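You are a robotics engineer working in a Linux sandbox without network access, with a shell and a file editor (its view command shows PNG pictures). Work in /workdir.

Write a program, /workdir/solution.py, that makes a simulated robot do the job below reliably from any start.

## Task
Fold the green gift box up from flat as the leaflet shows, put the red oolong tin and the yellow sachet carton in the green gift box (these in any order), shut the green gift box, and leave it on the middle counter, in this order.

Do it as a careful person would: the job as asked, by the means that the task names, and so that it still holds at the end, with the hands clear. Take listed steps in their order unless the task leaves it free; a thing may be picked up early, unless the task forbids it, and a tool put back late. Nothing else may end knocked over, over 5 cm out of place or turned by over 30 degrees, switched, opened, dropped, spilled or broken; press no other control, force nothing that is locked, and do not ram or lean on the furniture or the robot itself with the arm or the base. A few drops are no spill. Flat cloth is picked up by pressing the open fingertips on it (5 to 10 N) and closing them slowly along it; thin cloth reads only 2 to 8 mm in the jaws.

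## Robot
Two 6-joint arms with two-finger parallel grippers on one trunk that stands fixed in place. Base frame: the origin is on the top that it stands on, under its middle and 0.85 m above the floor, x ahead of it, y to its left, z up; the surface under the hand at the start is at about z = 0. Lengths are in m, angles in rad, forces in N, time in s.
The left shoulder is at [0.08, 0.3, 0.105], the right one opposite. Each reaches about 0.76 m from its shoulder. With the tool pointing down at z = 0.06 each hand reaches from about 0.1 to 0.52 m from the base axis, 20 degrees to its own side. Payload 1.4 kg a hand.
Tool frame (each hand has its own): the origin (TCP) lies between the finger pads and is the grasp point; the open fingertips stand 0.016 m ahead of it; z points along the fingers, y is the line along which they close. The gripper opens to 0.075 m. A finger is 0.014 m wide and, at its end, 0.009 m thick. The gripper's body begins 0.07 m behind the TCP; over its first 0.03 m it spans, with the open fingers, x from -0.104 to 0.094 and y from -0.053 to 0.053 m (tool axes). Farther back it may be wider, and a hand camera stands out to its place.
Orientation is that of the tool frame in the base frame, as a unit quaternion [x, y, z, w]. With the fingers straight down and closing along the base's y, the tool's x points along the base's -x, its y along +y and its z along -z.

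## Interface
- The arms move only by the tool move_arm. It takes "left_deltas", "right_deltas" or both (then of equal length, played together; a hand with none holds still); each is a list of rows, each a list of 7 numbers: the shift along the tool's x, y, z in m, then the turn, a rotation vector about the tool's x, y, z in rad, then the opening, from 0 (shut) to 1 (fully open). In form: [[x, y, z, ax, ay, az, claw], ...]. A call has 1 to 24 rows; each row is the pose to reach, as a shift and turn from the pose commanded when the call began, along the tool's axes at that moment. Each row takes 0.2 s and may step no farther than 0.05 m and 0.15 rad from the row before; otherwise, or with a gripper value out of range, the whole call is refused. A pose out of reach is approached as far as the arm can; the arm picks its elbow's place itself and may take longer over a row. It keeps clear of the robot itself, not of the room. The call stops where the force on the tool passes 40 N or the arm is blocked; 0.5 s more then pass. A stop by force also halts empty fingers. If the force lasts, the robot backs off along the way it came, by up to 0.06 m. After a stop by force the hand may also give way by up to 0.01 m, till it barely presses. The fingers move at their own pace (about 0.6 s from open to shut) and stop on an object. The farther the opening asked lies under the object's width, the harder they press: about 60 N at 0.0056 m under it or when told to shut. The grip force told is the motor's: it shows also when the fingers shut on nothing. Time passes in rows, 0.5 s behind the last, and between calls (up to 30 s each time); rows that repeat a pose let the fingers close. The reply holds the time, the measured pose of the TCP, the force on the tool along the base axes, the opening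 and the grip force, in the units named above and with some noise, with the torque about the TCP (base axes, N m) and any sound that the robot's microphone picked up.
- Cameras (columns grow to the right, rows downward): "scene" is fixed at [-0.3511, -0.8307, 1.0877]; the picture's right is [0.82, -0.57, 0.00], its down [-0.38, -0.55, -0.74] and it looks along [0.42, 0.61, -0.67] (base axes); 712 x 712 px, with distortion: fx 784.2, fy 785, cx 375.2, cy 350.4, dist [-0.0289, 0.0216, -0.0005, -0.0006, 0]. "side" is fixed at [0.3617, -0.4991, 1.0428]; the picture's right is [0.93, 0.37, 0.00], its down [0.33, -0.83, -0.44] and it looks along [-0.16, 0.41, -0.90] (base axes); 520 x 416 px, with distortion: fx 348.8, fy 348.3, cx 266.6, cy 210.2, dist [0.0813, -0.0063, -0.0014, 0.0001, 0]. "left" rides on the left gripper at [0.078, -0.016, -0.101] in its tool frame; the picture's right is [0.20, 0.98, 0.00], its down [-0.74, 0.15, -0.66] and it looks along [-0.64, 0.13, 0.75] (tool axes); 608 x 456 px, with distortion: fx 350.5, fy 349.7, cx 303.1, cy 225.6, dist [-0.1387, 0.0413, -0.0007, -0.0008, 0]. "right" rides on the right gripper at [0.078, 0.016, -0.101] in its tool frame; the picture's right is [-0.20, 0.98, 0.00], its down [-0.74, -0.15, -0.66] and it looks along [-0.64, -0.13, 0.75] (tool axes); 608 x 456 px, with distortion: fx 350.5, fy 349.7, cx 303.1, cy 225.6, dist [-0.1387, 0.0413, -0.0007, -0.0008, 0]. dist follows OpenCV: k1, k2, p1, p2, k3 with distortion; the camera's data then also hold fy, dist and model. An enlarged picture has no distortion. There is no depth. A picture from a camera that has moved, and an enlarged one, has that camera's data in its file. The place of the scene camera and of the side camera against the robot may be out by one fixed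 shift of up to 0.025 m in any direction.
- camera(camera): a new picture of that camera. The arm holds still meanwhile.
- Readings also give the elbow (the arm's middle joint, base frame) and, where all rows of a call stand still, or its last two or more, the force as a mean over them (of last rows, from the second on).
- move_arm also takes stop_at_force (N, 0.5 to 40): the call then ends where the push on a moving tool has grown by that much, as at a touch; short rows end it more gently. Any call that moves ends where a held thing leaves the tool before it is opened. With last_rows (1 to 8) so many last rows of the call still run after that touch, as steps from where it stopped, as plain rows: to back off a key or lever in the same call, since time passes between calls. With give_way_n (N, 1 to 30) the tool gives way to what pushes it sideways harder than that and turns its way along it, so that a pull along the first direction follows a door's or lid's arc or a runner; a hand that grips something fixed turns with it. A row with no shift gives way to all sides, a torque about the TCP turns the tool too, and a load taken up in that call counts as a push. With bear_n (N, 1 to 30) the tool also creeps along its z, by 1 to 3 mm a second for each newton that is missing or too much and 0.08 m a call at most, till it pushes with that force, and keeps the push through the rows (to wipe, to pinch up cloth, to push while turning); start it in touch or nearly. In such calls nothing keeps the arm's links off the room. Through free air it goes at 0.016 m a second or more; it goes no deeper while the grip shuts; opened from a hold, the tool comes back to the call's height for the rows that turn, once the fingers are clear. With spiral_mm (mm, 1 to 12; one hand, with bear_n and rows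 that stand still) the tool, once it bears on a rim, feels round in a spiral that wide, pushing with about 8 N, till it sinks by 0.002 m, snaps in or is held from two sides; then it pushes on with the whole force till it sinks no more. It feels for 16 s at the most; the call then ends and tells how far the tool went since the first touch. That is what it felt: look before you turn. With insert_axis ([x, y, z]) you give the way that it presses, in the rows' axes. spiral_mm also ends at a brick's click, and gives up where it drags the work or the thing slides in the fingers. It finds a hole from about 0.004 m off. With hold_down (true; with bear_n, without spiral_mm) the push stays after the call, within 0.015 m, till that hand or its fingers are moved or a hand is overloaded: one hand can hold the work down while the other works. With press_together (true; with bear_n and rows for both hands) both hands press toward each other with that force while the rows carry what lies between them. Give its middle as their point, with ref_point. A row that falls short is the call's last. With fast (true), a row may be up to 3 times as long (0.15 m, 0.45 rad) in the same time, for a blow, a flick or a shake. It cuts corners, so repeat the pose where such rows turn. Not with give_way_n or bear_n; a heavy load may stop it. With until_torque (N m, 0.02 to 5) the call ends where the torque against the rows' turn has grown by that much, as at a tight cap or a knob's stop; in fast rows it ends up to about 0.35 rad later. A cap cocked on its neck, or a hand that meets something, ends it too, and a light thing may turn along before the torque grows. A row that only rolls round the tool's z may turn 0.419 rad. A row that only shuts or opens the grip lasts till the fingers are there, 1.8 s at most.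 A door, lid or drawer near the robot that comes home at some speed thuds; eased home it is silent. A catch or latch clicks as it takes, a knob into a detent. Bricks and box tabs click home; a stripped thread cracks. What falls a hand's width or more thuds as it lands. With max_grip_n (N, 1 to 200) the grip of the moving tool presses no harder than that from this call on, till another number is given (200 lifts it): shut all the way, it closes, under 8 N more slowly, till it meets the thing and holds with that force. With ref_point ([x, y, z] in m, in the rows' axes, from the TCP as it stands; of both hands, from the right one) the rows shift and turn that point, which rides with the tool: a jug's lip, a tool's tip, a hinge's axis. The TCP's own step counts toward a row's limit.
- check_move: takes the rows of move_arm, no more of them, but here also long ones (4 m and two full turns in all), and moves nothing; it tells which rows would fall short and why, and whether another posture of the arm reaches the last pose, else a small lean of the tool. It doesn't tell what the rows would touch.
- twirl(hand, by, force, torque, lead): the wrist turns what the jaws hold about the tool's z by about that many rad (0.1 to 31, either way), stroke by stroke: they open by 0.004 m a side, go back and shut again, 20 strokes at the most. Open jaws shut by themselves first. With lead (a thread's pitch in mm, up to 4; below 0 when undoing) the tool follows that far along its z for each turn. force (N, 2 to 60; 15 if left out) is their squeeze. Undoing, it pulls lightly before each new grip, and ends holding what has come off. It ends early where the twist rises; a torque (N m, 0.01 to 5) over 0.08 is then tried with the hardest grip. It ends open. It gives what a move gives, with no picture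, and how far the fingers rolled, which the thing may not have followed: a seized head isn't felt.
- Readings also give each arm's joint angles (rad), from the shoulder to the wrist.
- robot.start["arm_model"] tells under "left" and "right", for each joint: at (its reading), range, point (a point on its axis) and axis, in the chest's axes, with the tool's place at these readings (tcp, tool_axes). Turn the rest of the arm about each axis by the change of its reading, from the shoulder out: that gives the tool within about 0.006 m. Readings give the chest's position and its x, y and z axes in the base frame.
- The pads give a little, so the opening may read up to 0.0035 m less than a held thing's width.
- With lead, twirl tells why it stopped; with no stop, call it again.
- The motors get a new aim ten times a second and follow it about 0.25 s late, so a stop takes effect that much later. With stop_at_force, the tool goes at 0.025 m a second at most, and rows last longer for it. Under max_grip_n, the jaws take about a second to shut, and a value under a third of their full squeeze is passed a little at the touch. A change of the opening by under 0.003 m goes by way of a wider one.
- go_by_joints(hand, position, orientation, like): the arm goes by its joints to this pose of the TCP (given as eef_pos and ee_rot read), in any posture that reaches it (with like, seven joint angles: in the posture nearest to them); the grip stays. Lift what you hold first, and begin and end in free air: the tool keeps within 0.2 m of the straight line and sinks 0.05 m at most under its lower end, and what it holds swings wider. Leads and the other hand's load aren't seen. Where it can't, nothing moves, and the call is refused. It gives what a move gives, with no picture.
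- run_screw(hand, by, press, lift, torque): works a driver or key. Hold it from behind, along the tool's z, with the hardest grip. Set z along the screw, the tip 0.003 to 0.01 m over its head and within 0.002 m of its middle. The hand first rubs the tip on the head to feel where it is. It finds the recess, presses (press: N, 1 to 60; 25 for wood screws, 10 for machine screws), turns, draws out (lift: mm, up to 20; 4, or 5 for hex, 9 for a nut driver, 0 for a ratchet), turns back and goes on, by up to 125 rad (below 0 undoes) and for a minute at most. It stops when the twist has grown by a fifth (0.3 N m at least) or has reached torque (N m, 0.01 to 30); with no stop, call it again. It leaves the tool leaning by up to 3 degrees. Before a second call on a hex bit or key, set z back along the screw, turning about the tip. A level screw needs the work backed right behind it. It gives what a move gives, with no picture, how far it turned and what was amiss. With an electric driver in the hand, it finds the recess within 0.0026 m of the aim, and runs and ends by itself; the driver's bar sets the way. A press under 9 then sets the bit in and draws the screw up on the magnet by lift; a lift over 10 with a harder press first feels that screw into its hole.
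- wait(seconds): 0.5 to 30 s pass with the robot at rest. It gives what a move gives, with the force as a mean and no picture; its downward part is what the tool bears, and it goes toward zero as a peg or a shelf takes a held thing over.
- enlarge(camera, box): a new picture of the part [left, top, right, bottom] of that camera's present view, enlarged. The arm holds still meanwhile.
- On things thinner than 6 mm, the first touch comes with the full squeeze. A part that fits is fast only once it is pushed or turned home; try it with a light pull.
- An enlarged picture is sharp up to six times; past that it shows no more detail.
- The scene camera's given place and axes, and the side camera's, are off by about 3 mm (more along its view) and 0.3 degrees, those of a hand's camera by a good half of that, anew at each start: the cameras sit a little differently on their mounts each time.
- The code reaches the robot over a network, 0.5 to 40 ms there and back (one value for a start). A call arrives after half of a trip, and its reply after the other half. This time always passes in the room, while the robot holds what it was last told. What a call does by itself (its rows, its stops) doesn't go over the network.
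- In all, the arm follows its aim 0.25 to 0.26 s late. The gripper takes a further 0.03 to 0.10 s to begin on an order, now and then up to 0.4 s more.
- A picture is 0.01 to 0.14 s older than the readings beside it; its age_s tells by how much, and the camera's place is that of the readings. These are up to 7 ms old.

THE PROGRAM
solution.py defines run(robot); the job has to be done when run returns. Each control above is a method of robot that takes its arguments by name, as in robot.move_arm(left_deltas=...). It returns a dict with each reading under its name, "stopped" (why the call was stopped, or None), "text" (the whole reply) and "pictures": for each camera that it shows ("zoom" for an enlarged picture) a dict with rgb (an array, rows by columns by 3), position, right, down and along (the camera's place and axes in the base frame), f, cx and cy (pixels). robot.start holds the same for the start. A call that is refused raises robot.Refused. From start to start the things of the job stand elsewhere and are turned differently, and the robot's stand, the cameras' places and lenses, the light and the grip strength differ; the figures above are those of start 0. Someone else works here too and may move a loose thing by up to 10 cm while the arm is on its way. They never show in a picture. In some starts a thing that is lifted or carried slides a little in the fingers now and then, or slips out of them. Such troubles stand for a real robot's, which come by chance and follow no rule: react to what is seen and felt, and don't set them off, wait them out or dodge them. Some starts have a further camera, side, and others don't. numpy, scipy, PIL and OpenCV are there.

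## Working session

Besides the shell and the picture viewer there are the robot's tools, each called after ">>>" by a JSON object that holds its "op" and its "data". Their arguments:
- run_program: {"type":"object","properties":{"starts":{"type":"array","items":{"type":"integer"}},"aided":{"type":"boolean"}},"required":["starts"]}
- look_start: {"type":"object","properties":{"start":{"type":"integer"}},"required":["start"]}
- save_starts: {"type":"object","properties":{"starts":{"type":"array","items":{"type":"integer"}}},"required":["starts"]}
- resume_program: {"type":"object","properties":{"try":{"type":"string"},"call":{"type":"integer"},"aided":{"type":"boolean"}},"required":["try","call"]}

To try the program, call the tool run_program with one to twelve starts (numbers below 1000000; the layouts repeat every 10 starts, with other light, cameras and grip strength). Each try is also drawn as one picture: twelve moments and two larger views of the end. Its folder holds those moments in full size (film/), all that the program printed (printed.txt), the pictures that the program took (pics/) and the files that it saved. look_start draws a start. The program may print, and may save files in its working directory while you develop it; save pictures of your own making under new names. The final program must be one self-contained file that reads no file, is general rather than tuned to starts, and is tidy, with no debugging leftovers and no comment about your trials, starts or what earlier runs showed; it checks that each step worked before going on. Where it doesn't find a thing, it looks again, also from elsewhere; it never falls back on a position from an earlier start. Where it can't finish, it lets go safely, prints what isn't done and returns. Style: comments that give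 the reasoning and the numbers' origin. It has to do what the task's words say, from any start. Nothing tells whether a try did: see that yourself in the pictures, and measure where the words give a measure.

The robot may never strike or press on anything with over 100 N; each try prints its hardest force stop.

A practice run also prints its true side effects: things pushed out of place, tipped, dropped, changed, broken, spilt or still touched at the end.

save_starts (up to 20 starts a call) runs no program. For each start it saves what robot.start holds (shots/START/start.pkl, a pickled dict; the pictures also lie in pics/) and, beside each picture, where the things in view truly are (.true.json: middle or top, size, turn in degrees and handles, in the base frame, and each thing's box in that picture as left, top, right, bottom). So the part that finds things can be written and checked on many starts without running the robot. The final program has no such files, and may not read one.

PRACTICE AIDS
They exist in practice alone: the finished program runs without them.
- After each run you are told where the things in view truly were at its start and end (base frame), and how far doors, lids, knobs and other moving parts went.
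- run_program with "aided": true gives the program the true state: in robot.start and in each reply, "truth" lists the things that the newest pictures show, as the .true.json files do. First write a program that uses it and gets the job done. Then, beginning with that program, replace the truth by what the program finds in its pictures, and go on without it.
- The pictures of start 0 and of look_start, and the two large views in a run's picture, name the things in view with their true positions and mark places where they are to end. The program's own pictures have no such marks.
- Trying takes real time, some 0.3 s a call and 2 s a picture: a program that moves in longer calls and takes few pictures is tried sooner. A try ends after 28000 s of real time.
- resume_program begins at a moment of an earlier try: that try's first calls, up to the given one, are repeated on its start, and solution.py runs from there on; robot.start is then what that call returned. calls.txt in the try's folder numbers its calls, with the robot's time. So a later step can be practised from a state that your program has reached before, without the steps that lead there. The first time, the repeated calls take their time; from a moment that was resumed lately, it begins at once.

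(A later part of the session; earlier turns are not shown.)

```bash
cd /workdir; cat src/c_vision.py
```

```text
# ---------------------------------------------------------------------------------- seeing

ITEMS = {'tin': np.array([88., 52, 17]), 'carton': np.array([94., 55, 17])}    # measured from pictures
LEAFLET_LEAN = .445    # it leans back by 24 degrees
CELL = 3               # pixels to a cell of the coarse maps

# Where each part lies in the estimated state: the box (shift, tilt, yaw), its creases, the fixed
# cameras (shift, turn) and the arms' calibrations.
SLOT = {'box': slice(0, 6), 'creases': slice(6, 22), 'scene': slice(22, 28), 'side': slice(28, 34),
        'left': slice(34, 55), 'right': slice(55, 76)}
STATE = 76


GOOD_FIT, POOR_FIT = .7, .55    # share of the expected edges that is found when the model is right, and wrong


def tint_of(rgb):
    """The camera's colour cast, from the pale surfaces that fill most of a picture."""
    pixels = rgb[::4, ::4].reshape(-1, 3) + 1.
    bright, dull = pixels.max(1), pixels.min(1)
    pale = pixels[(bright < 245) & (dull > 50) & (dull > .7 * bright)]
    return np.median(pale / pale.mean(1, keepdims=True), 0) if len(pale) > 200 else np.ones(3)


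def given_pose(picture):
    axes = Rotation.from_matrix(np.c_[picture['right'], picture['down'], picture['along']]).as_matrix()
    return pose(np.array(picture['position']) * 1e3, axes)


class View:
    """One picture, freed of distortion and colour cast, with maps of the colours that matter."""

    def __init__(self, picture, source, tint, robot_balls, mount=None):
        self.source, self.mount = source, mount
        self.focal = np.array([picture['f'], picture.get('fy', picture['f'])])
        self.centre = np.array([picture['cx'], picture['cy']])
        self.given = given_pose(picture)
        self.joints = None if mount is None else inverse(source, self.given @ inv(mount))[0]
        self.size = np.array(picture['rgb'].shape[1::-1])
        lens = np.array([[self.focal[0], 0, self.centre[0]], [0, self.focal[1], self.centre[1]], [0, 0, 1]])
        maps = cv2.initUndistortRectifyMap(lens, np.array(picture.get('dist', [0] * 5), float), None, lens,
                                           tuple(map(int, self.size)), cv2.CV_32FC1)
        self.rgb = cv2.remap(np.ascontiguousarray(picture['rgb']), *maps, cv2.INTER_LINEAR, borderMode=cv2.BORDER_REPLICATE)
        r, g, b = cv2.split(cv2.GaussianBlur(np.float32(self.rgb), (0, 0), .7) / np.float32(tint) + 4)
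        # Ratios of the channels hold in sun and shade alike; half-way up each ramp lies between
        # the thing's colour and the counter's grey or the cut edges' tan.
        over_red, over_blue = np.log(g / r), np.log(g / b)
        self.chroma = g - r
        ramps = {'box': np.minimum(over_red, 1.6 * over_blue),
                 'tin': -over_red - 1.5 * np.maximum(over_blue, 0) - .05,
                 'carton': np.min([over_blue - over_red - .14, 4 * over_blue + 2.2 * over_red, .25 - 3 * over_red], 0)}
        self.colour = {thing: np.clip(ramp / .24, 0, 1) for thing, ramp in ramps.items()}
        self.robot_balls = robot_balls
        self.pose = self.given
        self.hidden = self.weight = None

    def pixels(self, points):
        local = apply(inv(self.pose), points)
        return local[..., :2] / np.maximum(local[..., 2:], 8) * self.focal + self.centre

    def rays(self, pixels):
        rays = np.c_[(pixels - self.centre) / self.focal, np.ones(len(pixels))] @ self.pose[:3, :3].T
        return rays / norm(rays, axis=1, keepdims=True)

    def sample(self, image, pixels, outside=0):
        at_ = np.float32(pixels).reshape(-1, 2)
        at_ = np.pad(at_, ((0, -len(at_) % 256 + 256), (0, 0))).reshape(-1, 256, 2)
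        values = cv2.remap(image, at_, None, cv2.INTER_LINEAR, borderValue=outside)
        return values.ravel()[:pixels.size // 2].reshape(pixels.shape[:-1])

    def shrunk(self, image):
        w, h = self.size // CELL
        return cv2.resize(image[:h * CELL, :w * CELL], (int(w), int(h)), interpolation=cv2.INTER_AREA)

    def mask_robot(self):
        self.hidden = np.zeros(self.size[::-1], np.float32)
        depth = apply(inv(self.pose), self.robot_balls[:, :3])[:, 2]
        for centre, z, r in zip(self.pixels(self.robot_balls[:, :3]), depth, self.robot_balls[:, 3]):
            if z > r + 15 and abs(centre).max() < 3000:
                slant = np.hypot(1, norm((centre - self.centre) / self.focal))
                cv2.circle(self.hidden, tuple(map(int, centre)), int((1.15 * r + 3) * self.focal[0] / z * slant), 1, -1)

    def solid(self, *things):
        """Where these things' colours fill more than a cut edge's width."""
        return cv2.morphologyEx(np.max([self.colour[thing] for thing in things], 0), cv2.MORPH_OPEN, np.ones((9, 9)))

    def scale(self, point):
        """mm to a pixel at that point."""
        return max(norm(point - self.pose[:3, 3]), 150) / self.focal[0]

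    def draw(self, shapes, canvas=None):
        """Yields the coarse silhouette of each set of convex polygons."""
        empty = np.zeros(self.size[::-1] // CELL, np.float32) if canvas is None else canvas
        for polygons in np.int32(np.clip(((self.pixels(shapes) + .5) / CELL - .5) * 4, -30000, 30000)):
            canvas = empty.copy()
            for polygon in polygons:
                cv2.fillConvexPoly(canvas, polygon, 1, shift=2)
            yield canvas

    def overlap(self, shapes, weight, canvas=None):
        """For each set of polygons, the weight that it covers, in mm2."""
        area = (CELL * self.scale(shapes[0].reshape(-1, 3).mean(0))) ** 2
        return area * np.array([drawn.ravel() @ weight.ravel() for drawn in self.draw(shapes, canvas)])

    def evidence(self, thing, doubt=0):
        """+1 where the picture has the thing's colour, -1 where it has not, 0 behind the robot."""
        colour = self.colour[thing]
        return self.shrunk(colour * (1 - doubt) - (1 - colour) * (1 - self.hidden))


def grid(*axes):
    return np.array(list(itertools.product(*axes)), float)


def climb(merit, start, steps, reach=2):
    """Coarse-to-fine search on a grid round the best point so far."""
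    best = np.array(start, float)
    for step in steps:
        options = best + grid(*[range(-reach, reach + 1)] * len(best)) * step
        best = options[np.argmax(merit(options))]
    return best


def flats(options, z=0):
    """Poses on the counter from rows of x, y and yaw."""
    T = np.tile(up(z), (len(options), 1, 1))
    T[:, :3, :3], T[:, :2, 3] = swivel(2, np.radians(options[:, 2])), options[:, :2]
    return T


class World:
    """What is known of the box, the items, the leaflet, the cameras and the arms: a Kalman filter."""

    def __init__(self):
        self.state = np.r_[np.zeros(34), ARM_GUESS, ARM_GUESS]
        fixed = [14] * 3 + [.35] * 3    # as the task states for the fixed cameras
        self.covariance = np.diag(np.r_[np.ones(22), fixed, fixed, ARM_SPREAD, ARM_SPREAD] ** 2)
        self.items = {}        # name: pose of its middle, for those on the counter
        self.leaflet = None    # x of its foot, and the y of its two ends
        self.locked = {}       # crease: angle, for those that a finished side wall holds
        self.agreement, self.found = 0., 0

    @property
    def box(self):
        x = self.state
        return pose(x[:3], spin([x[3], x[4], 0]) @ turn(Z, x[5]))

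    @property
    def angles(self):
        return dict(zip(CREASES, self.state[SLOT['creases']]))

    def calibration(self, hand):
        return self.state[SLOT[hand]]

    def spread(self, crease):
        i = 6 + CREASES.index(crease)
        return self.covariance[i, i] ** .5

    def expect(self, box=None, angles=()):
        if box is not None:
            self.state[:6] = [*box[:2, 3], 0, 0, 0, bearing(box[:3, 0])]
        for name, angle in dict(angles).items():
            self.state[6 + CREASES.index(name)] = angle

    def forget(self, box_spread, crease_spreads):
        """The box may have moved: start it afresh, level on the counter, and keep the calibration."""
        self.state[2:5] = 0
        self.covariance[:22], self.covariance[:, :22] = 0, 0
        self.covariance[:22, :22] = np.diag(np.r_[box_spread, crease_spreads] ** 2.)

    def camera(self, view, state, wobble=np.zeros(6)):
        """True pose of a view's camera; wobble is what the calibration leaves unexplained in it."""
        part = state[SLOT[view.source]]
        if view.mount is None:
            return pose(view.given[:3, 3] + part[:3] + wobble[:3], spin(part[3:] + wobble[3:]) @ view.given[:3, :3])
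        tool = true_tool(view.source, part, view.joints)
        return pose(wobble[:3]) @ about(tool[:3, 3], wobble[3:]) @ tool @ view.mount @ pose(
            view.mount[:3, :3].T @ part[15:18], spin(part[18:]))

    def prepare(self, view, wobble=np.zeros(6)):
        view.pose = self.camera(view, self.state, wobble)
        view.mask_robot()
        view.hidden = np.maximum(view.hidden, view.solid('tin', 'carton'))
        doubt = np.zeros_like(view.hidden)
        if self.leaflet is not None:    # its pictures are green too
            foot, right, left = self.leaflet
            sheet = [[foot + LEAFLET_LEAN * z, y, z] for z, ys in ((0, (right, left)), (265, (left, right)))
                     for y in np.linspace(*ys, 8)]
            cv2.fillConvexPoly(doubt, np.int32(np.clip(view.pixels(sheet), -9000, 9000)), .6)
        view.weight = view.evidence('box', doubt)

    # Coarse searches by silhouette: they bring the model within reach of the fit to edges.

    def place(self, views, steps, start=None):
        """Shifts and turns the box on the counter to where its silhouette fits best."""
        local = outlines(fold(self.angles))[0]
        start = self.state[[0, 1, 5]] if start is None else start

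        def merit(options):
            shapes = carry(flats(options)[:, None, None], local)
            return sum(view.overlap(shapes, view.weight) for view in views) - 3 * norm(options - start, axis=1)

        best = climb(merit, start, steps)
        self.state[[0, 1, 5]] = best
        return merit(best[None])[0]

    def aim(self, view):
        """The wobble that turns a hand camera's picture onto the box, before that arm is calibrated."""
        shapes, placed = outlines(fold(self.angles, self.box)), view.pose
        pivot = true_tool(view.source, self.calibration(view.source), view.joints)[:3, 3]

        def merit(options):
            turned = [apply(about(placed[:3, 3], -placed[:3, :3] @ option), shapes[0]) for option in options]
            return view.overlap(np.array(turned), view.weight) - 10 * norm(options, axis=1)

        vector = placed[:3, :3] @ climb(merit, NIL, (4, 1.5))
        return np.r_[apply(about(placed[:3, 3], vector), pivot) - pivot, vector]

    def scan(self, views, ranges, expected):
        """Tries one crease, or two together, through their ranges: the faces must lie on green, and
        the cut edges, which show a panel even in front of another one, must not."""
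        creases, step = list(ranges), 2 if len(ranges) == 1 else 6
        options = grid(*[expected[name] + step * np.arange((low - expected[name]) // step, (high - expected[name]) / step + 1)
                         for name, (low, high) in ranges.items()])
        moving = HANGS_ON[:, [CREASES.index(name) for name in creases]].any(1)
        still = [name for name, moves in zip(NAMES, moving) if not moves]
        poses = fold({**self.angles, **dict(zip(creases, options.T))}, self.box)
        shapes = outlines(poses, [name for name in NAMES if name not in still])
        rim = np.flatnonzero(moving[RIM_PANEL])[::len(creases) ** 2]
        frames = stacked(poses)[:, RIM_PANEL[rim]]
        points, outward = carry(frames, RIM_POINT[rim]), swing(frames, RIM_OUT[rim])
        merit = -100 * np.minimum(((options - [expected[name] for name in creases]) / 20) ** 2, 2).sum(1)
        for view in views:
            rest = next(view.draw(outlines(poses, still)))
            merit += view.overlap(shapes, view.weight, rest)
            rays = points - view.pose[:3, 3]
            far = norm(rays, axis=2)
            rays /= far[..., None]
            pixels = view.pixels(points)
            green = view.sample(view.colour['box'], pixels, .5)
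            gain = np.maximum(-np.sum(rays * outward, 2), 0) * view.sample(rest, pixels / CELL)
            gain *= (1 - green) * (1 - view.sample(view.hidden, pixels)) - green
            counts = np.nonzero(gain)
            gain[counts] *= cast(poses, view.pose[:3, 3], rays[counts], still)[0] > far[counts] - 2
            merit += 2 * CARD * RIM_STEP * len(creases) ** 2 * gain.sum(1)
        self.expect(angles=zip(creases, options[np.argmax(merit)]))

    # The fine fit.

    @staticmethod
    def edges(view, poses):
        """Where this view should show a green face bordering on something else: along cut edges, and along
        creases that stand against the background. Gives panel numbers, points and normals in the picture."""
        eye, frames = view.pose[:3, 3], stacked(poses)
        eyes = np.einsum('nji,nj->ni', frames[:, :3, :3], eye - frames[:, :3, 3])
        upper = RIM_POINT + np.outer(np.sign(eyes[RIM_PANEL, 2] - CARD / 2) * CARD / 2, Z)
        flank = np.cross(FOLD_AXIS, eyes[FOLD_PARENT] - FOLD_POINT)
        flank /= norm(flank, axis=1, keepdims=True)
        panels, twins = np.r_[RIM_PANEL, FOLD_PARENT, FOLD_PARENT], np.r_[RIM_PANEL, FOLD_PANEL, FOLD_PANEL]
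        local = np.r_[upper, FOLD_POINT + flank * CARD / 2, FOLD_POINT - flank * CARD / 2]
        points = carry(frames[panels], local)
        pixels = view.pixels(points)
        along = view.pixels(points + swing(frames[panels], np.r_[np.cross(RIM_OUT, Z), FOLD_AXIS, FOLD_AXIS])) - pixels
        outward = view.pixels(points + swing(frames[panels], np.r_[RIM_OUT, flank, -flank])) - pixels
        normal = np.c_[-along[:, 1], along[:, 0]] / (norm(along, axis=1, keepdims=True) + 1e-9)
        normal *= np.sign(np.sum(normal * outward, 1))[:, None]
        keep = np.flatnonzero((pixels > 6).all(1) & (pixels < view.size - 7).all(1) & (norm(along, axis=1) > .15)
                              & (view.sample(view.hidden, pixels + 5 * normal) < .5))
        cut = panels[keep] == twins[keep]
        inward = np.where(cut, 2.5, 2.5 + CARD / view.scale(frames[0, :3, 3]))[:, None]
        probes = np.r_[pixels[keep] - inward * normal[keep], pixels[keep] + 2 * normal[keep]]
        _, who, face = (part.reshape(2, -1) for part in cast(poses, eye, view.rays(probes)))
        own = (who[0] == panels[keep]) | (who[0] == twins[keep])
        keep = keep[own & face[0] & np.where(cut, ~face[1], who[1] < 0)]
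        return panels[keep], local[keep], normal[keep]

    @staticmethod
    def seek(view, pixels, normal, reach):
        """How far along each normal the green ends (pixels), and whether it does so within reach."""
        steps = np.arange(-np.ceil(reach) - 4, np.ceil(reach) + 4.1, .5)
        line = pixels[:, None] + steps[:, None] * normal[:, None]
        green, chroma = view.sample(view.colour['box'], line), view.sample(view.chroma, line)
        ends = (green[:, 3:-13] > .5) & (np.minimum(green[:, 10:-6], green[:, 13:-3]) < .5)
        strength = np.sqrt(np.maximum(chroma[:, 6:-10] - chroma[:, 10:-6], 0)) * ends * (1 - .5 * abs(steps[8:-8]) / (reach + 1))
        rows, best = np.arange(len(line)), np.argmax(strength, 1)
        near = best[:, None] + np.arange(4, 12)
        slope = np.maximum(chroma[rows[:, None], near] - chroma[rows[:, None], near + 1], 0) ** 2 + 1e-9
        return np.sum(slope * (steps[near] + .25), 1) / slope.sum(1), strength[rows, best] > 0

    def fit(self, views, prior, reaches=(7, 4.5, 3, 2, 2), wobbles=None):
        """Fits the whole state to the edges in these views, starting from the present state. Returns the
        share of the expected edges that was found."""
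        size = STATE + 6 * len(views)
        loose = [[.2] * 3 + [.01] * 3 if view.mount is None else [.7] * 3 + [.25] * 3 for view in views]
        known = np.diag(np.r_[np.zeros(STATE), np.ravel(loose) ** -2.])
        known[:STATE, :STATE] = np.linalg.inv(self.covariance)
        prior = np.r_[prior, np.zeros(size - STATE)]
        x = np.r_[self.state, np.zeros(size - STATE) if wobbles is None else np.ravel(wobbles)]
        own = [np.arange(STATE + 6 * i, STATE + 6 * i + 6) for i in range(len(views))]
        motions = [self.camera_motion(view, x, columns) for view, columns in zip(views, own)]
        for round_, reach in enumerate(reaches):
            self.state = x[:STATE]
            poses = fold(self.angles, self.box)
            for view, columns in zip(views, own):
                view.pose = self.camera(view, x, x[columns])
            if round_ % 2 == 0:
                edges = [self.edges(view, poses) for view in views]
            parts = [self.residuals(view, poses, *found, motion, reach) for view, found, motion in zip(views, edges, motions)]
            error, slopes = np.concatenate([part[0] for part in parts]), np.vstack([part[1] for part in parts])
            change = np.zeros(size)
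            for _ in range(4):    # Cauchy weights; an edge point counts as good to about 1 mm
                weight = 1 / (1 + ((error + slopes @ change) / max(.6, reach / 4)) ** 2)
                information = known + (slopes.T * weight) @ slopes
                change = np.linalg.solve(information, known @ (prior - x) - (slopes.T * weight) @ error)
            x = x + change
        self.state, self.covariance = x[:STATE], np.linalg.inv(information)[:STATE, :STATE]
        self.found = int(np.sum(abs(error + slopes @ change) < 1))
        return self.found / (sum(len(found[0]) for found in edges) + 10)

    def camera_motion(self, view, x, columns):
        """How each entry of the state shifts and turns a view's camera: 6 x entries, in mm and degrees."""
        motion, base = np.zeros((6, len(x))), self.camera(view, x, x[columns])
        for i in np.r_[np.arange(STATE)[SLOT[view.source]], columns]:
            nudged = x + .1 * (np.arange(len(x)) == i)
            moved = self.camera(view, nudged, nudged[columns])
            motion[:, i] = np.r_[moved[:3, 3] - base[:3, 3], rotvec(moved[:3, :3] @ base[:3, :3].T)] / .1
        return motion

    def residuals(self, view, poses, panels, local, normal, motion, reach):
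        """Distances (mm) from the model's edges to those seen, and their slopes over the state."""
        points = carry(stacked(poses)[panels], local)
        shift, found = self.seek(view, view.pixels(points), normal, reach / view.scale(self.state[:3]) + .5)
        points, normal, panels = points[found], normal[found], panels[found]
        seen = apply(inv(view.pose), points)
        across = np.c_[normal, -np.sum(normal * seen[:, :2], 1) / seen[:, 2]] @ view.pose[:3, :3].T

        def rigid(pivot):
            return np.c_[across, np.radians(np.cross(points - pivot, across))]

        slopes = -rigid(view.pose[:3, 3]) @ motion
        slopes[:, :6] = rigid(self.state[:3])
        moment = rigid(NIL)[:, 3:]
        for i, name in enumerate(CREASES):
            point, axis = apply(poses[name], HINGE[name][0]), poses[name][:3, :3] @ HINGE[name][1]
            slopes[:, 6 + i] = HANGS_ON[panels, i] * (moment @ axis + np.radians(across @ np.cross(point, axis)))
        return -shift[found] * seen[:, 2] / view.focal[0], slopes

    def update(self, views, ranges, efforts=3):
        """Fits the box to new views. The creases named are searched through their ranges; if the edges
        then agree badly, so is the box's place, and at last every crease round its expected angle."""
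        self.expect(angles=self.locked)
        for view in views:
            self.prepare(view)
        expected, start, covariance, best = self.angles, self.state.copy(), self.covariance, None
        for effort in range(efforts):
            if effort == 2:
                ranges = {name: ranges.get(name, (max(angle - 25, -15), angle + 25)) for name, angle in expected.items()}
            loose = [name for name in CREASES if name in ranges and name not in self.locked]
            self.state, self.covariance = start.copy(), covariance.copy()
            for view in views:
                view.pose = self.camera(view, self.state)
            if effort:
                self.place(views, [[14, 14, 6], [5, 5, 2]] if effort == 1 else [[45, 45, 15], [14, 14, 6], [5, 5, 2]])
            for name in loose:
                chain = {'back': 'lid', 'lid': 'tuck', 'outerL': 'topL', 'outerR': 'topR'}.get(name)
                if chain in loose:
                    self.scan(views, {name: ranges[name], chain: ranges[chain]}, expected)
                self.scan(views, {name: ranges[name]}, expected)
            self.forget([10, 10, .4, .5, .5, 4], [1 if name in self.locked else 10 if name in loose else 4 for name in CREASES])
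            agreement = self.fit(views, self.state.copy())
            if best is None or agreement > best[0] + .04:
                best = agreement, self.state, self.covariance, self.found
            if best[0] > GOOD_FIT:
                break
        self.agreement, self.state, self.covariance, self.found = best
        if self.agreement < GOOD_FIT:    # a poor fit must not spoil the calibration
            self.state[22:], self.covariance[22:, 22:] = start[22:], covariance[22:, 22:]
            self.covariance[:22, 22:], self.covariance[22:, :22] = 0, 0

    def find_blank(self, views):
        """Searches the counter in front of the robot for the flat blank."""
        for view in views:
            self.prepare(view)
        local = outlines(fold({}))[0]
        options = grid(range(0, 321, 40), range(-200, 281, 40), range(-180, 180, 20))
        shapes = carry(flats(options)[:, None, None], local)
        merit = sum(view.overlap(shapes, view.weight) for view in views)
        steps = [[12, 12, 6], [4, 4, 2]]
        self.place(views, steps, max(options[np.argsort(-merit)[:4]], key=lambda start: self.place(views, steps, start)))
        self.forget([50, 50, .05, .03, .03, 20], np.full(16, .2))
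        self.agreement = self.fit(views, self.state.copy(), (20, 12, 7, 4, 3, 2, 2))

    def calibrate(self, view):
        """Takes in a hand camera's picture of the blank while that lies still."""
        state, covariance = self.state.copy(), self.covariance
        self.prepare(view)
        wobble = self.aim(view)
        self.prepare(view, wobble)
        self.agreement = self.fit([view], state, (12, 8, 5, 3, 2, 2), [wobble])
        if self.agreement < GOOD_FIT or self.found < 50:
            self.state, self.covariance = state, covariance
            return False
        return True

    def find_leaflet(self, views):
        """The leaning plane on which the green pictures seen from several places coincide."""
        spots = grid(range(-400, 601, 6), range(15, 230, 6))
        poses, best = fold(self.angles, self.box), (0, None)
        for view in views:
            self.prepare(view)
            blank = cv2.resize(next(view.draw(outlines(poses))), tuple(map(int, view.size)))
            known = 1 - np.maximum(view.hidden, cv2.dilate(blank, np.ones((13, 13))))
            view.marks = known * view.colour['box'], known * (1 - view.colour['box'])
        for foot in range(280, 560, 4):
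            points = np.c_[foot + LEAFLET_LEAN * spots[:, 1], spots]
            green, plain = np.array([[view.sample(mark, view.pixels(points)) for mark in view.marks] for view in views]).sum(0)
            votes = green * (green - 1 - plain) / (green + plain + 1)
            if np.maximum(votes, 0).sum() > best[0]:
                ys = spots[(votes > .3), 0]
                best = np.maximum(votes, 0).sum(), (foot, *np.percentile(ys, [1, 99]) + [-40, 40]) if len(ys) > 20 else None
        self.leaflet = best[1]

    def find_item(self, views, name, near=None, height=0):
        """Pose of the tin or the carton on the counter (or, near a point, that much above it), or None."""
        half = ITEMS[name] / 2
        corners = grid((-1, 1), (-1, 1), (-1, 1)) * half
        faces = corners[[[1, 3, 7, 5], [0, 1, 3, 2], [4, 5, 7, 6], [0, 1, 5, 4], [2, 3, 7, 6]]]
        weights, blobs = [], []
        for view in views:
            view.pose = self.camera(view, self.state)
            view.mask_robot()
            weights.append(view.evidence(name))
            weights[-1] *= np.where(weights[-1] < 0, .4, 1)    # print and glare break up its colour
            spots = cv2.morphologyEx(np.uint8(weights[-1] > .3), cv2.MORPH_OPEN, np.ones((2, 2)))
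            _, _, stats, middles = cv2.connectedComponentsWithStats(spots)
            for area, ray in zip(stats[1:, 4], view.rays(middles[1:] * CELL + 1)):
                point = view.pose[:3, 3] + ray * (height + 12 - view.pose[2, 3]) / min(ray[2], -.01)
                within = -50 < point[0] < 550 and abs(point[1]) < 620 if near is None else norm((point - near)[:2]) < 60
                if within:
                    blobs.append((area * (CELL * view.scale(point)) ** 2, *point[:2]))
        if not blobs or max(blobs)[0] < 150:
            return None

        def merit(options):
            shapes = carry(flats(options, height + half[2])[:, None, None], faces)
            return sum(view.overlap(shapes, weight) for view, weight in zip(views, weights))

        options = grid(range(-30, 31, 10), range(-30, 31, 10), range(0, 180, 20)) + [*max(blobs)[1:], 0]
        best = climb(merit, options[np.argmax(merit(options))], [[4, 4, 6], [1.5, 1.5, 2]])
        return flats(best[None], height + half[2])[0] if merit(best[None])[0] > 600 else None
```

```bash
cd /workdir; cat src/d_motion.py
```

```text
# ---------------------------------------------------------------------------------- moving

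OPEN = 75.    # the jaws' full opening
HELD = grid((-30, 0, 30), (-11, 11), [13.])    # balls of 17 mm that stand for an item in the jaws
# The controller keeps hand and wrist off the robot itself by more than their own size.
SHY = np.r_[[7] * IN_FINGERS, [0] * 20, 9, 9, 15, 0, 0, 0, 0, -7]


def way(T=None, opening=None, force=None):
    """A waypoint: tool pose, jaw opening and the force to exert. What is left out stays as it is."""
    return T, opening, None if force is None else np.asarray(force, float)


def as_way(point):
    return point if isinstance(point, tuple) else way(point)


def from_rod(points, a, b):
    share = np.clip(np.sum((points - a) * (b - a), -1) / np.sum((b - a) ** 2, -1), 0, 1)
    return norm(points - a - share[..., None] * (b - a), axis=-1)


def from_balls(points, others, radii):
    points, others = np.float32(points), np.float32(others)
    squares = np.sum(points ** 2, -1)[..., None] + np.sum(others ** 2, -1) - 2 * points @ others.T
    return np.min(np.sqrt(np.maximum(squares, 0)) - np.float32(radii), -1)


class Arm:
    """What one arm was last told."""

    def __init__(self, reading, joints):
        self.sent = reading    # its command, in the robot's own terms
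        self.meant, self.opening, self.force = reading, OPEN, NIL    # and what that stands for
        self.joints, self.trend = joints, np.zeros(6)
        self.adrift = False    # after a stop its command is known only roughly
        self.load = None       # the item in its jaws


class Motion:
    """Moves the fingertips in true coordinates, and takes pictures."""

    def __init__(self, robot):
        self.robot, self.reply, self.world = robot, robot.start, World()
        self.arms = {hand: Arm(self.reading(hand), self.joints(hand)) for hand in HANDS}
        pictures = robot.start['pictures']
        self.mounts = {hand: inv(self.reading(hand)) @ given_pose(pictures[hand]) for hand in HANDS}
        self.tints = collections.defaultdict(list)
        self.wide = {source: self.develop(picture, source) for source, picture in pictures.items()}
        self.fixed = [source for source in ('scene', 'side') if source in pictures]

    def call(self, tool, **arguments):
        try:
            reply = getattr(self.robot, tool)(**arguments)
        except self.robot.Refused as refusal:
            raise Trouble(f'{tool} was refused: {refusal}')
        if 'left_eef_pos' in reply:
            self.reply = reply
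        return reply

    def wait(self, seconds):
        self.call('wait', seconds=seconds)

    def reading(self, hand):
        return pose(np.array(self.reply[hand + '_eef_pos']) * 1e3, Rotation.from_quat(self.reply[hand + '_ee_rot']).as_matrix())

    def joints(self, hand):
        return inverse(hand, self.reading(hand))[0]

    def width(self, hand):
        return self.reply[hand + '_gripper_width'] * 1e3

    def tool(self, hand):
        """Where the tool truly is. Joints that trail by more than their slack bear a load, and bend under it."""
        q, calibration = self.joints(hand), self.world.calibration(hand)
        trail = inverse(hand, self.arms[hand].sent)[0] - q
        load = np.sign(trail) * np.maximum(abs(trail) - SLACK, 0) / GIVE
        return true_tool(hand, calibration, q - flex(calibration) * load)

    def posture(self, hand, T):
        """True joint angles for a true tool pose, and their margin to the limits of the readings."""
        calibration = self.world.calibration(hand)
        q, margin = inverse(hand, inv(footing(hand, calibration)) @ T)
        read = q - offsets(hand, calibration, q)
        return q, min(margin + .05, np.min(read - LOW), np.min(HIGH - read))

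    def bodies(self, hand, q, opening):
        """The arm's balls at each row of true joint angles: where they are, and where the controller takes them to be."""
        q, calibration = np.atleast_2d(q), self.world.calibration(hand)
        return (apply(footing(hand, calibration), balls(hand, q, opening)),
                balls(hand, q - offsets(hand, calibration, q.mean(0)), opening))

    def body(self, hand, T=None):
        """The same for one arm as it stands, or as it would with its tool at T."""
        q = self.posture(hand, self.tool(hand) if T is None else T)[0]
        return [part[0] for part in self.bodies(hand, q, self.width(hand))]

    # Pictures.

    def develop(self, picture, source):
        self.tints[source].append(tint_of(picture['rgb']))
        post = np.c_[np.r_[np.linspace(*POST, 14), [20 * Z]], [22] * 14 + [50]]
        robot_balls = np.vstack([np.c_[self.body(hand)[0], RADII] for hand in HANDS] + [post])
        return View(picture, source, np.median(self.tints[source], 0), robot_balls, self.mounts.get(source))

    def view(self, source, points=None, margin=30):
        """A new picture, enlarged to these points and a margin round them if any are given."""
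        if points is None:
            return self.develop(self.call('camera', camera=source)['pictures'][source], source)
        wide = self.wide[source]
        wide.pose = self.world.camera(wide, self.world.state)
        pixels = wide.pixels(points)
        low, high = pixels.min(0), pixels.max(0)
        share = np.clip(np.max((high - low + 2 * margin / wide.scale(points.mean(0))) / wide.size), 1 / 6, 1)
        corner = np.clip((low + high - share * wide.size) / 2, 0, (1 - share) * wide.size)
        frame = [int(x) for x in (*corner, *corner + share * wide.size)]
        return self.develop(self.call('enlarge', camera=source, box=frame)['pictures']['zoom'], source)

    # Moves along given ways.

    def command(self, hand, T, force):
        """The pose to ask for: ahead of each joint by its slack, and by what it gives under the force."""
        arm, calibration = self.arms[hand], self.world.calibration(hand)
        q, margin = self.posture(hand, T)
        if margin < -.06:
            raise Trouble(f'a pose is beyond the reach of the {hand} arm')
        push = torques(hand, q, force)[1]
        q = q - offsets(hand, calibration, q)
        moves = abs(q - arm.joints) > .0015
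        arm.trend = np.where(moves, np.sign(q - arm.joints), arm.trend / 2)
        arm.joints = np.where(moves, q, arm.joints)
        return forward(hand, np.clip(q + arm.trend * SLACK + (GIVE + flex(calibration)) * push, LOW + .02, HIGH - .02))

    def move(self, hand, *ways, **options):
        self.move_together({hand: ways}, **options)

    def move_together(self, ways, step=8, twist=4.6, rest=0, **options):
        """Passes through waypoints, in rows of at most step mm and twist degrees, and rests for some rows."""
        rows = {hand: [] for hand in ways}
        for points in zip(*ways.values()):
            legs, count = {}, 1
            for hand, point in zip(ways, points):
                arm = self.arms[hand]
                start = arm.meant, arm.opening, arm.force
                legs[hand] = start, [old if new is None else new for old, new in zip(start, as_way(point))]
                arm.meant, arm.opening, arm.force = legs[hand][1]
                distance, angle = gap(start[0], arm.meant)
                # The arm is ten times softer sideways, so a change of force there is a long step.
                pressing = norm((arm.force - start[2]) * [1, 1, .2]) / 2
                count = max(count, int(np.ceil(max(distance / step, angle / twist, pressing) - 1e-6)))
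            for share in np.arange(1, count + 1) / count:
                for hand, ((T0, w0, F0), (T1, w1, F1)) in legs.items():
                    rows[hand].append((self.command(hand, mix(T0, T1, share), F0 + share * (F1 - F0)), w0 + share * (w1 - w0)))
        self.send({hand: part + part[-1:] * rest for hand, part in rows.items()}, options)

    def send(self, rows, options):
        """Plays rows of (command, opening), 24 to a call and within the limits of a row."""
        for _ in range(40):
            batch, origin, last = {hand: [] for hand in rows}, [], {hand: self.arms[hand].sent for hand in rows}
            for i, row in enumerate(zip(*rows.values())):
                count = int(max(np.max(np.divide(gap(last[hand], T), (49, 8.4))) for hand, (T, _) in zip(rows, row))) + 1
                for hand, (T, opening) in zip(rows, row):
                    batch[hand] += [(mix(last[hand], T, share), opening) for share in np.arange(1, count + 1) / count]
                    last[hand] = T
                origin += [i] * count
            deltas = {}
            for hand, part in batch.items():
                steps = [(inv(self.arms[hand].sent) @ T, opening) for T, opening in part[:24]]
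                deltas[hand + '_deltas'] = [np.r_[T[:3, 3] / 1e3, np.radians(rotvec(T[:3, :3])), np.clip(opening / OPEN, 0, 1)].tolist()
                                            for T, opening in steps]
            reply = self.call('move_arm', **deltas, **options)
            stop = reply['stopped'] or next((line for line in reply['text'].split('\n') if 'out of reach' in line), None)
            if stop is None:
                for hand, part in batch.items():
                    self.arms[hand].sent = part[:24][-1][0]
                if len(origin) <= 24:
                    return
                rows = {hand: part[24:] for hand, part in batch.items()}
                continue
            # A stop sets the commands of both hands to where they are.
            resting = {hand: (arm.sent, arm.opening) for hand, arm in self.arms.items()}
            for hand in HANDS if reply['stopped'] else rows:
                self.arms[hand].sent, self.arms[hand].adrift = self.reading(hand), True
            # Card that gives way between the jaws is taken for a thing that has left them: go on.
            if 'left the tool' not in stop or any(arm.load for arm in self.arms.values()):
                raise Trouble(stop)
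            done = min(int(re.search(r'row (\d+)', stop).group(1)), len(origin)) - 1
            rows = {hand: batch[hand][done:] if hand in batch else [resting[hand]] * (len(origin) - done) for hand in HANDS}
        raise Trouble('a move was stopped again and again')

    def feel(self, poses):
        """How much higher than these poses the fingertips meet a surface. 5 mm too deep is about 15 N."""
        self.move_together({hand: [up(3) @ T, up(-5) @ T] for hand, T in poses.items()}, step=3)
        return {hand: (apply(self.tool(hand), TIP) - apply(T, TIP))[2] + .03 * max(self.reply[hand + '_wrist_force'][2], 0)
                for hand, T in poses.items()}

    # Moves through free air.

    def gaps(self, hand, q, opening, other=None):
        """Gap from each ball of this arm, at each row of joint angles, to each obstacle. The other hand
        is where it stands, or at the pose given."""
        world, q, gaps = self.world, np.atleast_2d(q), {}
        poses, others = fold(world.angles, world.box), self.body(OTHER[hand], other)
        points, own = self.bodies(hand, q, opening)
        points, radii = points[:, :IN_HAND + 9], RADII[:IN_HAND + 9]
        gaps['other arm'] = from_balls(own[:, :IN_HAND + 9], others[1], RADII) - radii - 8
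        if self.arms[hand].load:
            *_, knuckle, _, _, R = links(hand, q)
            held = apply(footing(hand, world.calibration(hand)), knuckle[:, None] + (HELD + HAND) @ np.swapaxes(R, 1, 2))
            points, radii = np.concatenate([points, held], 1), np.r_[radii, [17] * len(HELD)]
        for name, outside in zip(NAMES, OUTSIDE):
            u, v, z = np.moveaxis(apply(inv(poses[name]), points), -1, 0)
            gaps[name] = np.hypot(lookup(outside, u, v), np.maximum(abs(z - CARD / 2) - CARD / 2, 0)) - radii
        for name, T in world.items.items():
            gaps[name] = norm(np.maximum(abs(apply(inv(T), points)) - ITEMS[name] / 2, 0), axis=-1) - radii
        gaps['counter'] = points[..., 2] - radii
        if world.leaflet:
            foot, right, left = world.leaflet
            before = (foot + LEAFLET_LEAN * points[..., 2] - points[..., 0]) * .91
            beside = np.maximum(right - points[..., 1], points[..., 1] - left) - 30
            gaps['leaflet'] = np.maximum(before, beside) - radii - 5
        gaps['other hand'] = from_balls(points, others[0][:IN_HAND], RADII[:IN_HAND]) - radii - 3
        near, foot = own[:, :IN_HAND + 3], FOOT[hand]
        gaps['robot'] = np.min([from_rod(near, foot - 100 * Z, foot - 31 * Z) - 62,
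                                from_rod(near, own[:, IN_HAND + 13, None], own[:, IN_HAND + 8, None]) - 45,
                                norm(near - 26 * Z, axis=-1) - 50, from_rod(near, *POST) - 19,
                                norm(near - [-17, foot[1], -2], axis=-1) - 138], 0) - RADII[:IN_HAND + 3] - SHY
        return gaps

    def room(self, hand, q, opening):
        return np.min([part.min(1) for part in self.gaps(hand, q, opening).values()], 0)

    def ease(self, hand, T, opening, other=None):
        """What a working pose has to spare, up to 15 mm: from the robot, the leaflet and the joints' limits."""
        q, margin = self.posture(hand, T)
        gaps = self.gaps(hand, q, opening, other)
        return min(15, 80 * margin, *[gaps[name].min() for name in ('robot', 'other arm', 'other hand', 'leaflet') if name in gaps])

    def route(self, hand, q0, q1, opening, wanted=16):
        """Joint angles along a way with room all along: straight if that will do, else bent at three
        points that a random search finds. Near its ends it needs only the room that these have."""
        shares, lever = np.linspace(0, 1, 25), np.array([300, 350, 300, 240, 170, 80.])
        spline = np.array([np.interp(shares, [0, .2, .5, .8, 1], row) for row in np.eye(5)[1:4]])
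        ends = np.minimum(self.room(hand, [q0, q1], opening), wanted)

        def judge(bends):
            paths = q0 + shares[:, None] * (q1 - q0) + np.einsum('ks,nkj->nsj', spline, bends)
            room = self.room(hand, paths.reshape(-1, 6), opening).reshape(len(bends), -1)
            strides = norm(np.diff(paths, axis=1) * lever, axis=2)
            gone = np.c_[np.zeros(len(bends)), np.cumsum(strides, 1)]
            needed = np.minimum(wanted, np.minimum(ends[0] + .12 * gone, ends[1] + .12 * (gone[:, -1:] - gone)))
            strain = np.maximum(np.maximum(LOW + .08 - paths, paths - HIGH + .08), 0).sum(2)
            lack = np.maximum(needed - room, 0) + 300 * strain * (shares % 1 > 0)
            best = np.argmin(gone[:, -1] + 2 * np.sum(lack[:, 1:] * (strides + 10), 1))
            return bends[best], paths[best], lack[best].max()

        chance = np.random.default_rng(len(self.tints['scene']))
        bend, path, lack = judge(np.zeros((1, 3, 6)))
        for round_ in range(36):
            if lack < 1 + round_ / 6 and round_ not in (1, 2):
                break
            nudges = .6 * chance.normal(size=(14, 3, 6)) + .8 * chance.normal(size=(14, 1, 6))
            bend, path, lack = judge(np.r_[[bend, .85 * bend], bend + nudges * chance.choice([10, 28, 70], (14, 1, 1)) / lever])
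        if lack > wanted + 5:
            raise Blocked(f'there is no free way for the {hand} hand')
        return path

    def travel(self, hand, T, opening=None):
        """Takes a hand through free air to a pose, at up to 170 mm/s."""
        arm = self.arms[hand]
        opening = arm.opening if opening is None else opening
        arm.meant, arm.force = self.tool(hand), NIL
        span = self.width(hand) if arm.load else max(opening, arm.opening)
        path = self.route(hand, self.posture(hand, arm.meant)[0], self.posture(hand, T)[0], span)
        stand = footing(hand, self.world.calibration(hand))
        poses = [stand @ forward(hand, q) for q in path]
        kept = poses[:1]
        for this, following in zip(poses[1:], poses[2:]):
            if np.any(np.greater(gap(kept[-1], following), (34, 6.5))):
                kept.append(this)
        self.move(hand, *[way(P, opening) for P in kept[1:] + [T]], step=35, twist=6.6)
        if arm.adrift:    # an absolute command puts the record right again
            self.call('go_by_joints', hand=hand, position=(arm.sent[:3, 3] / 1e3).tolist(),
                      orientation=Rotation.from_matrix(arm.sent[:3, :3]).as_quat().tolist(), like=self.reply[hand + '_joint angles'])
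            arm.adrift = False
```

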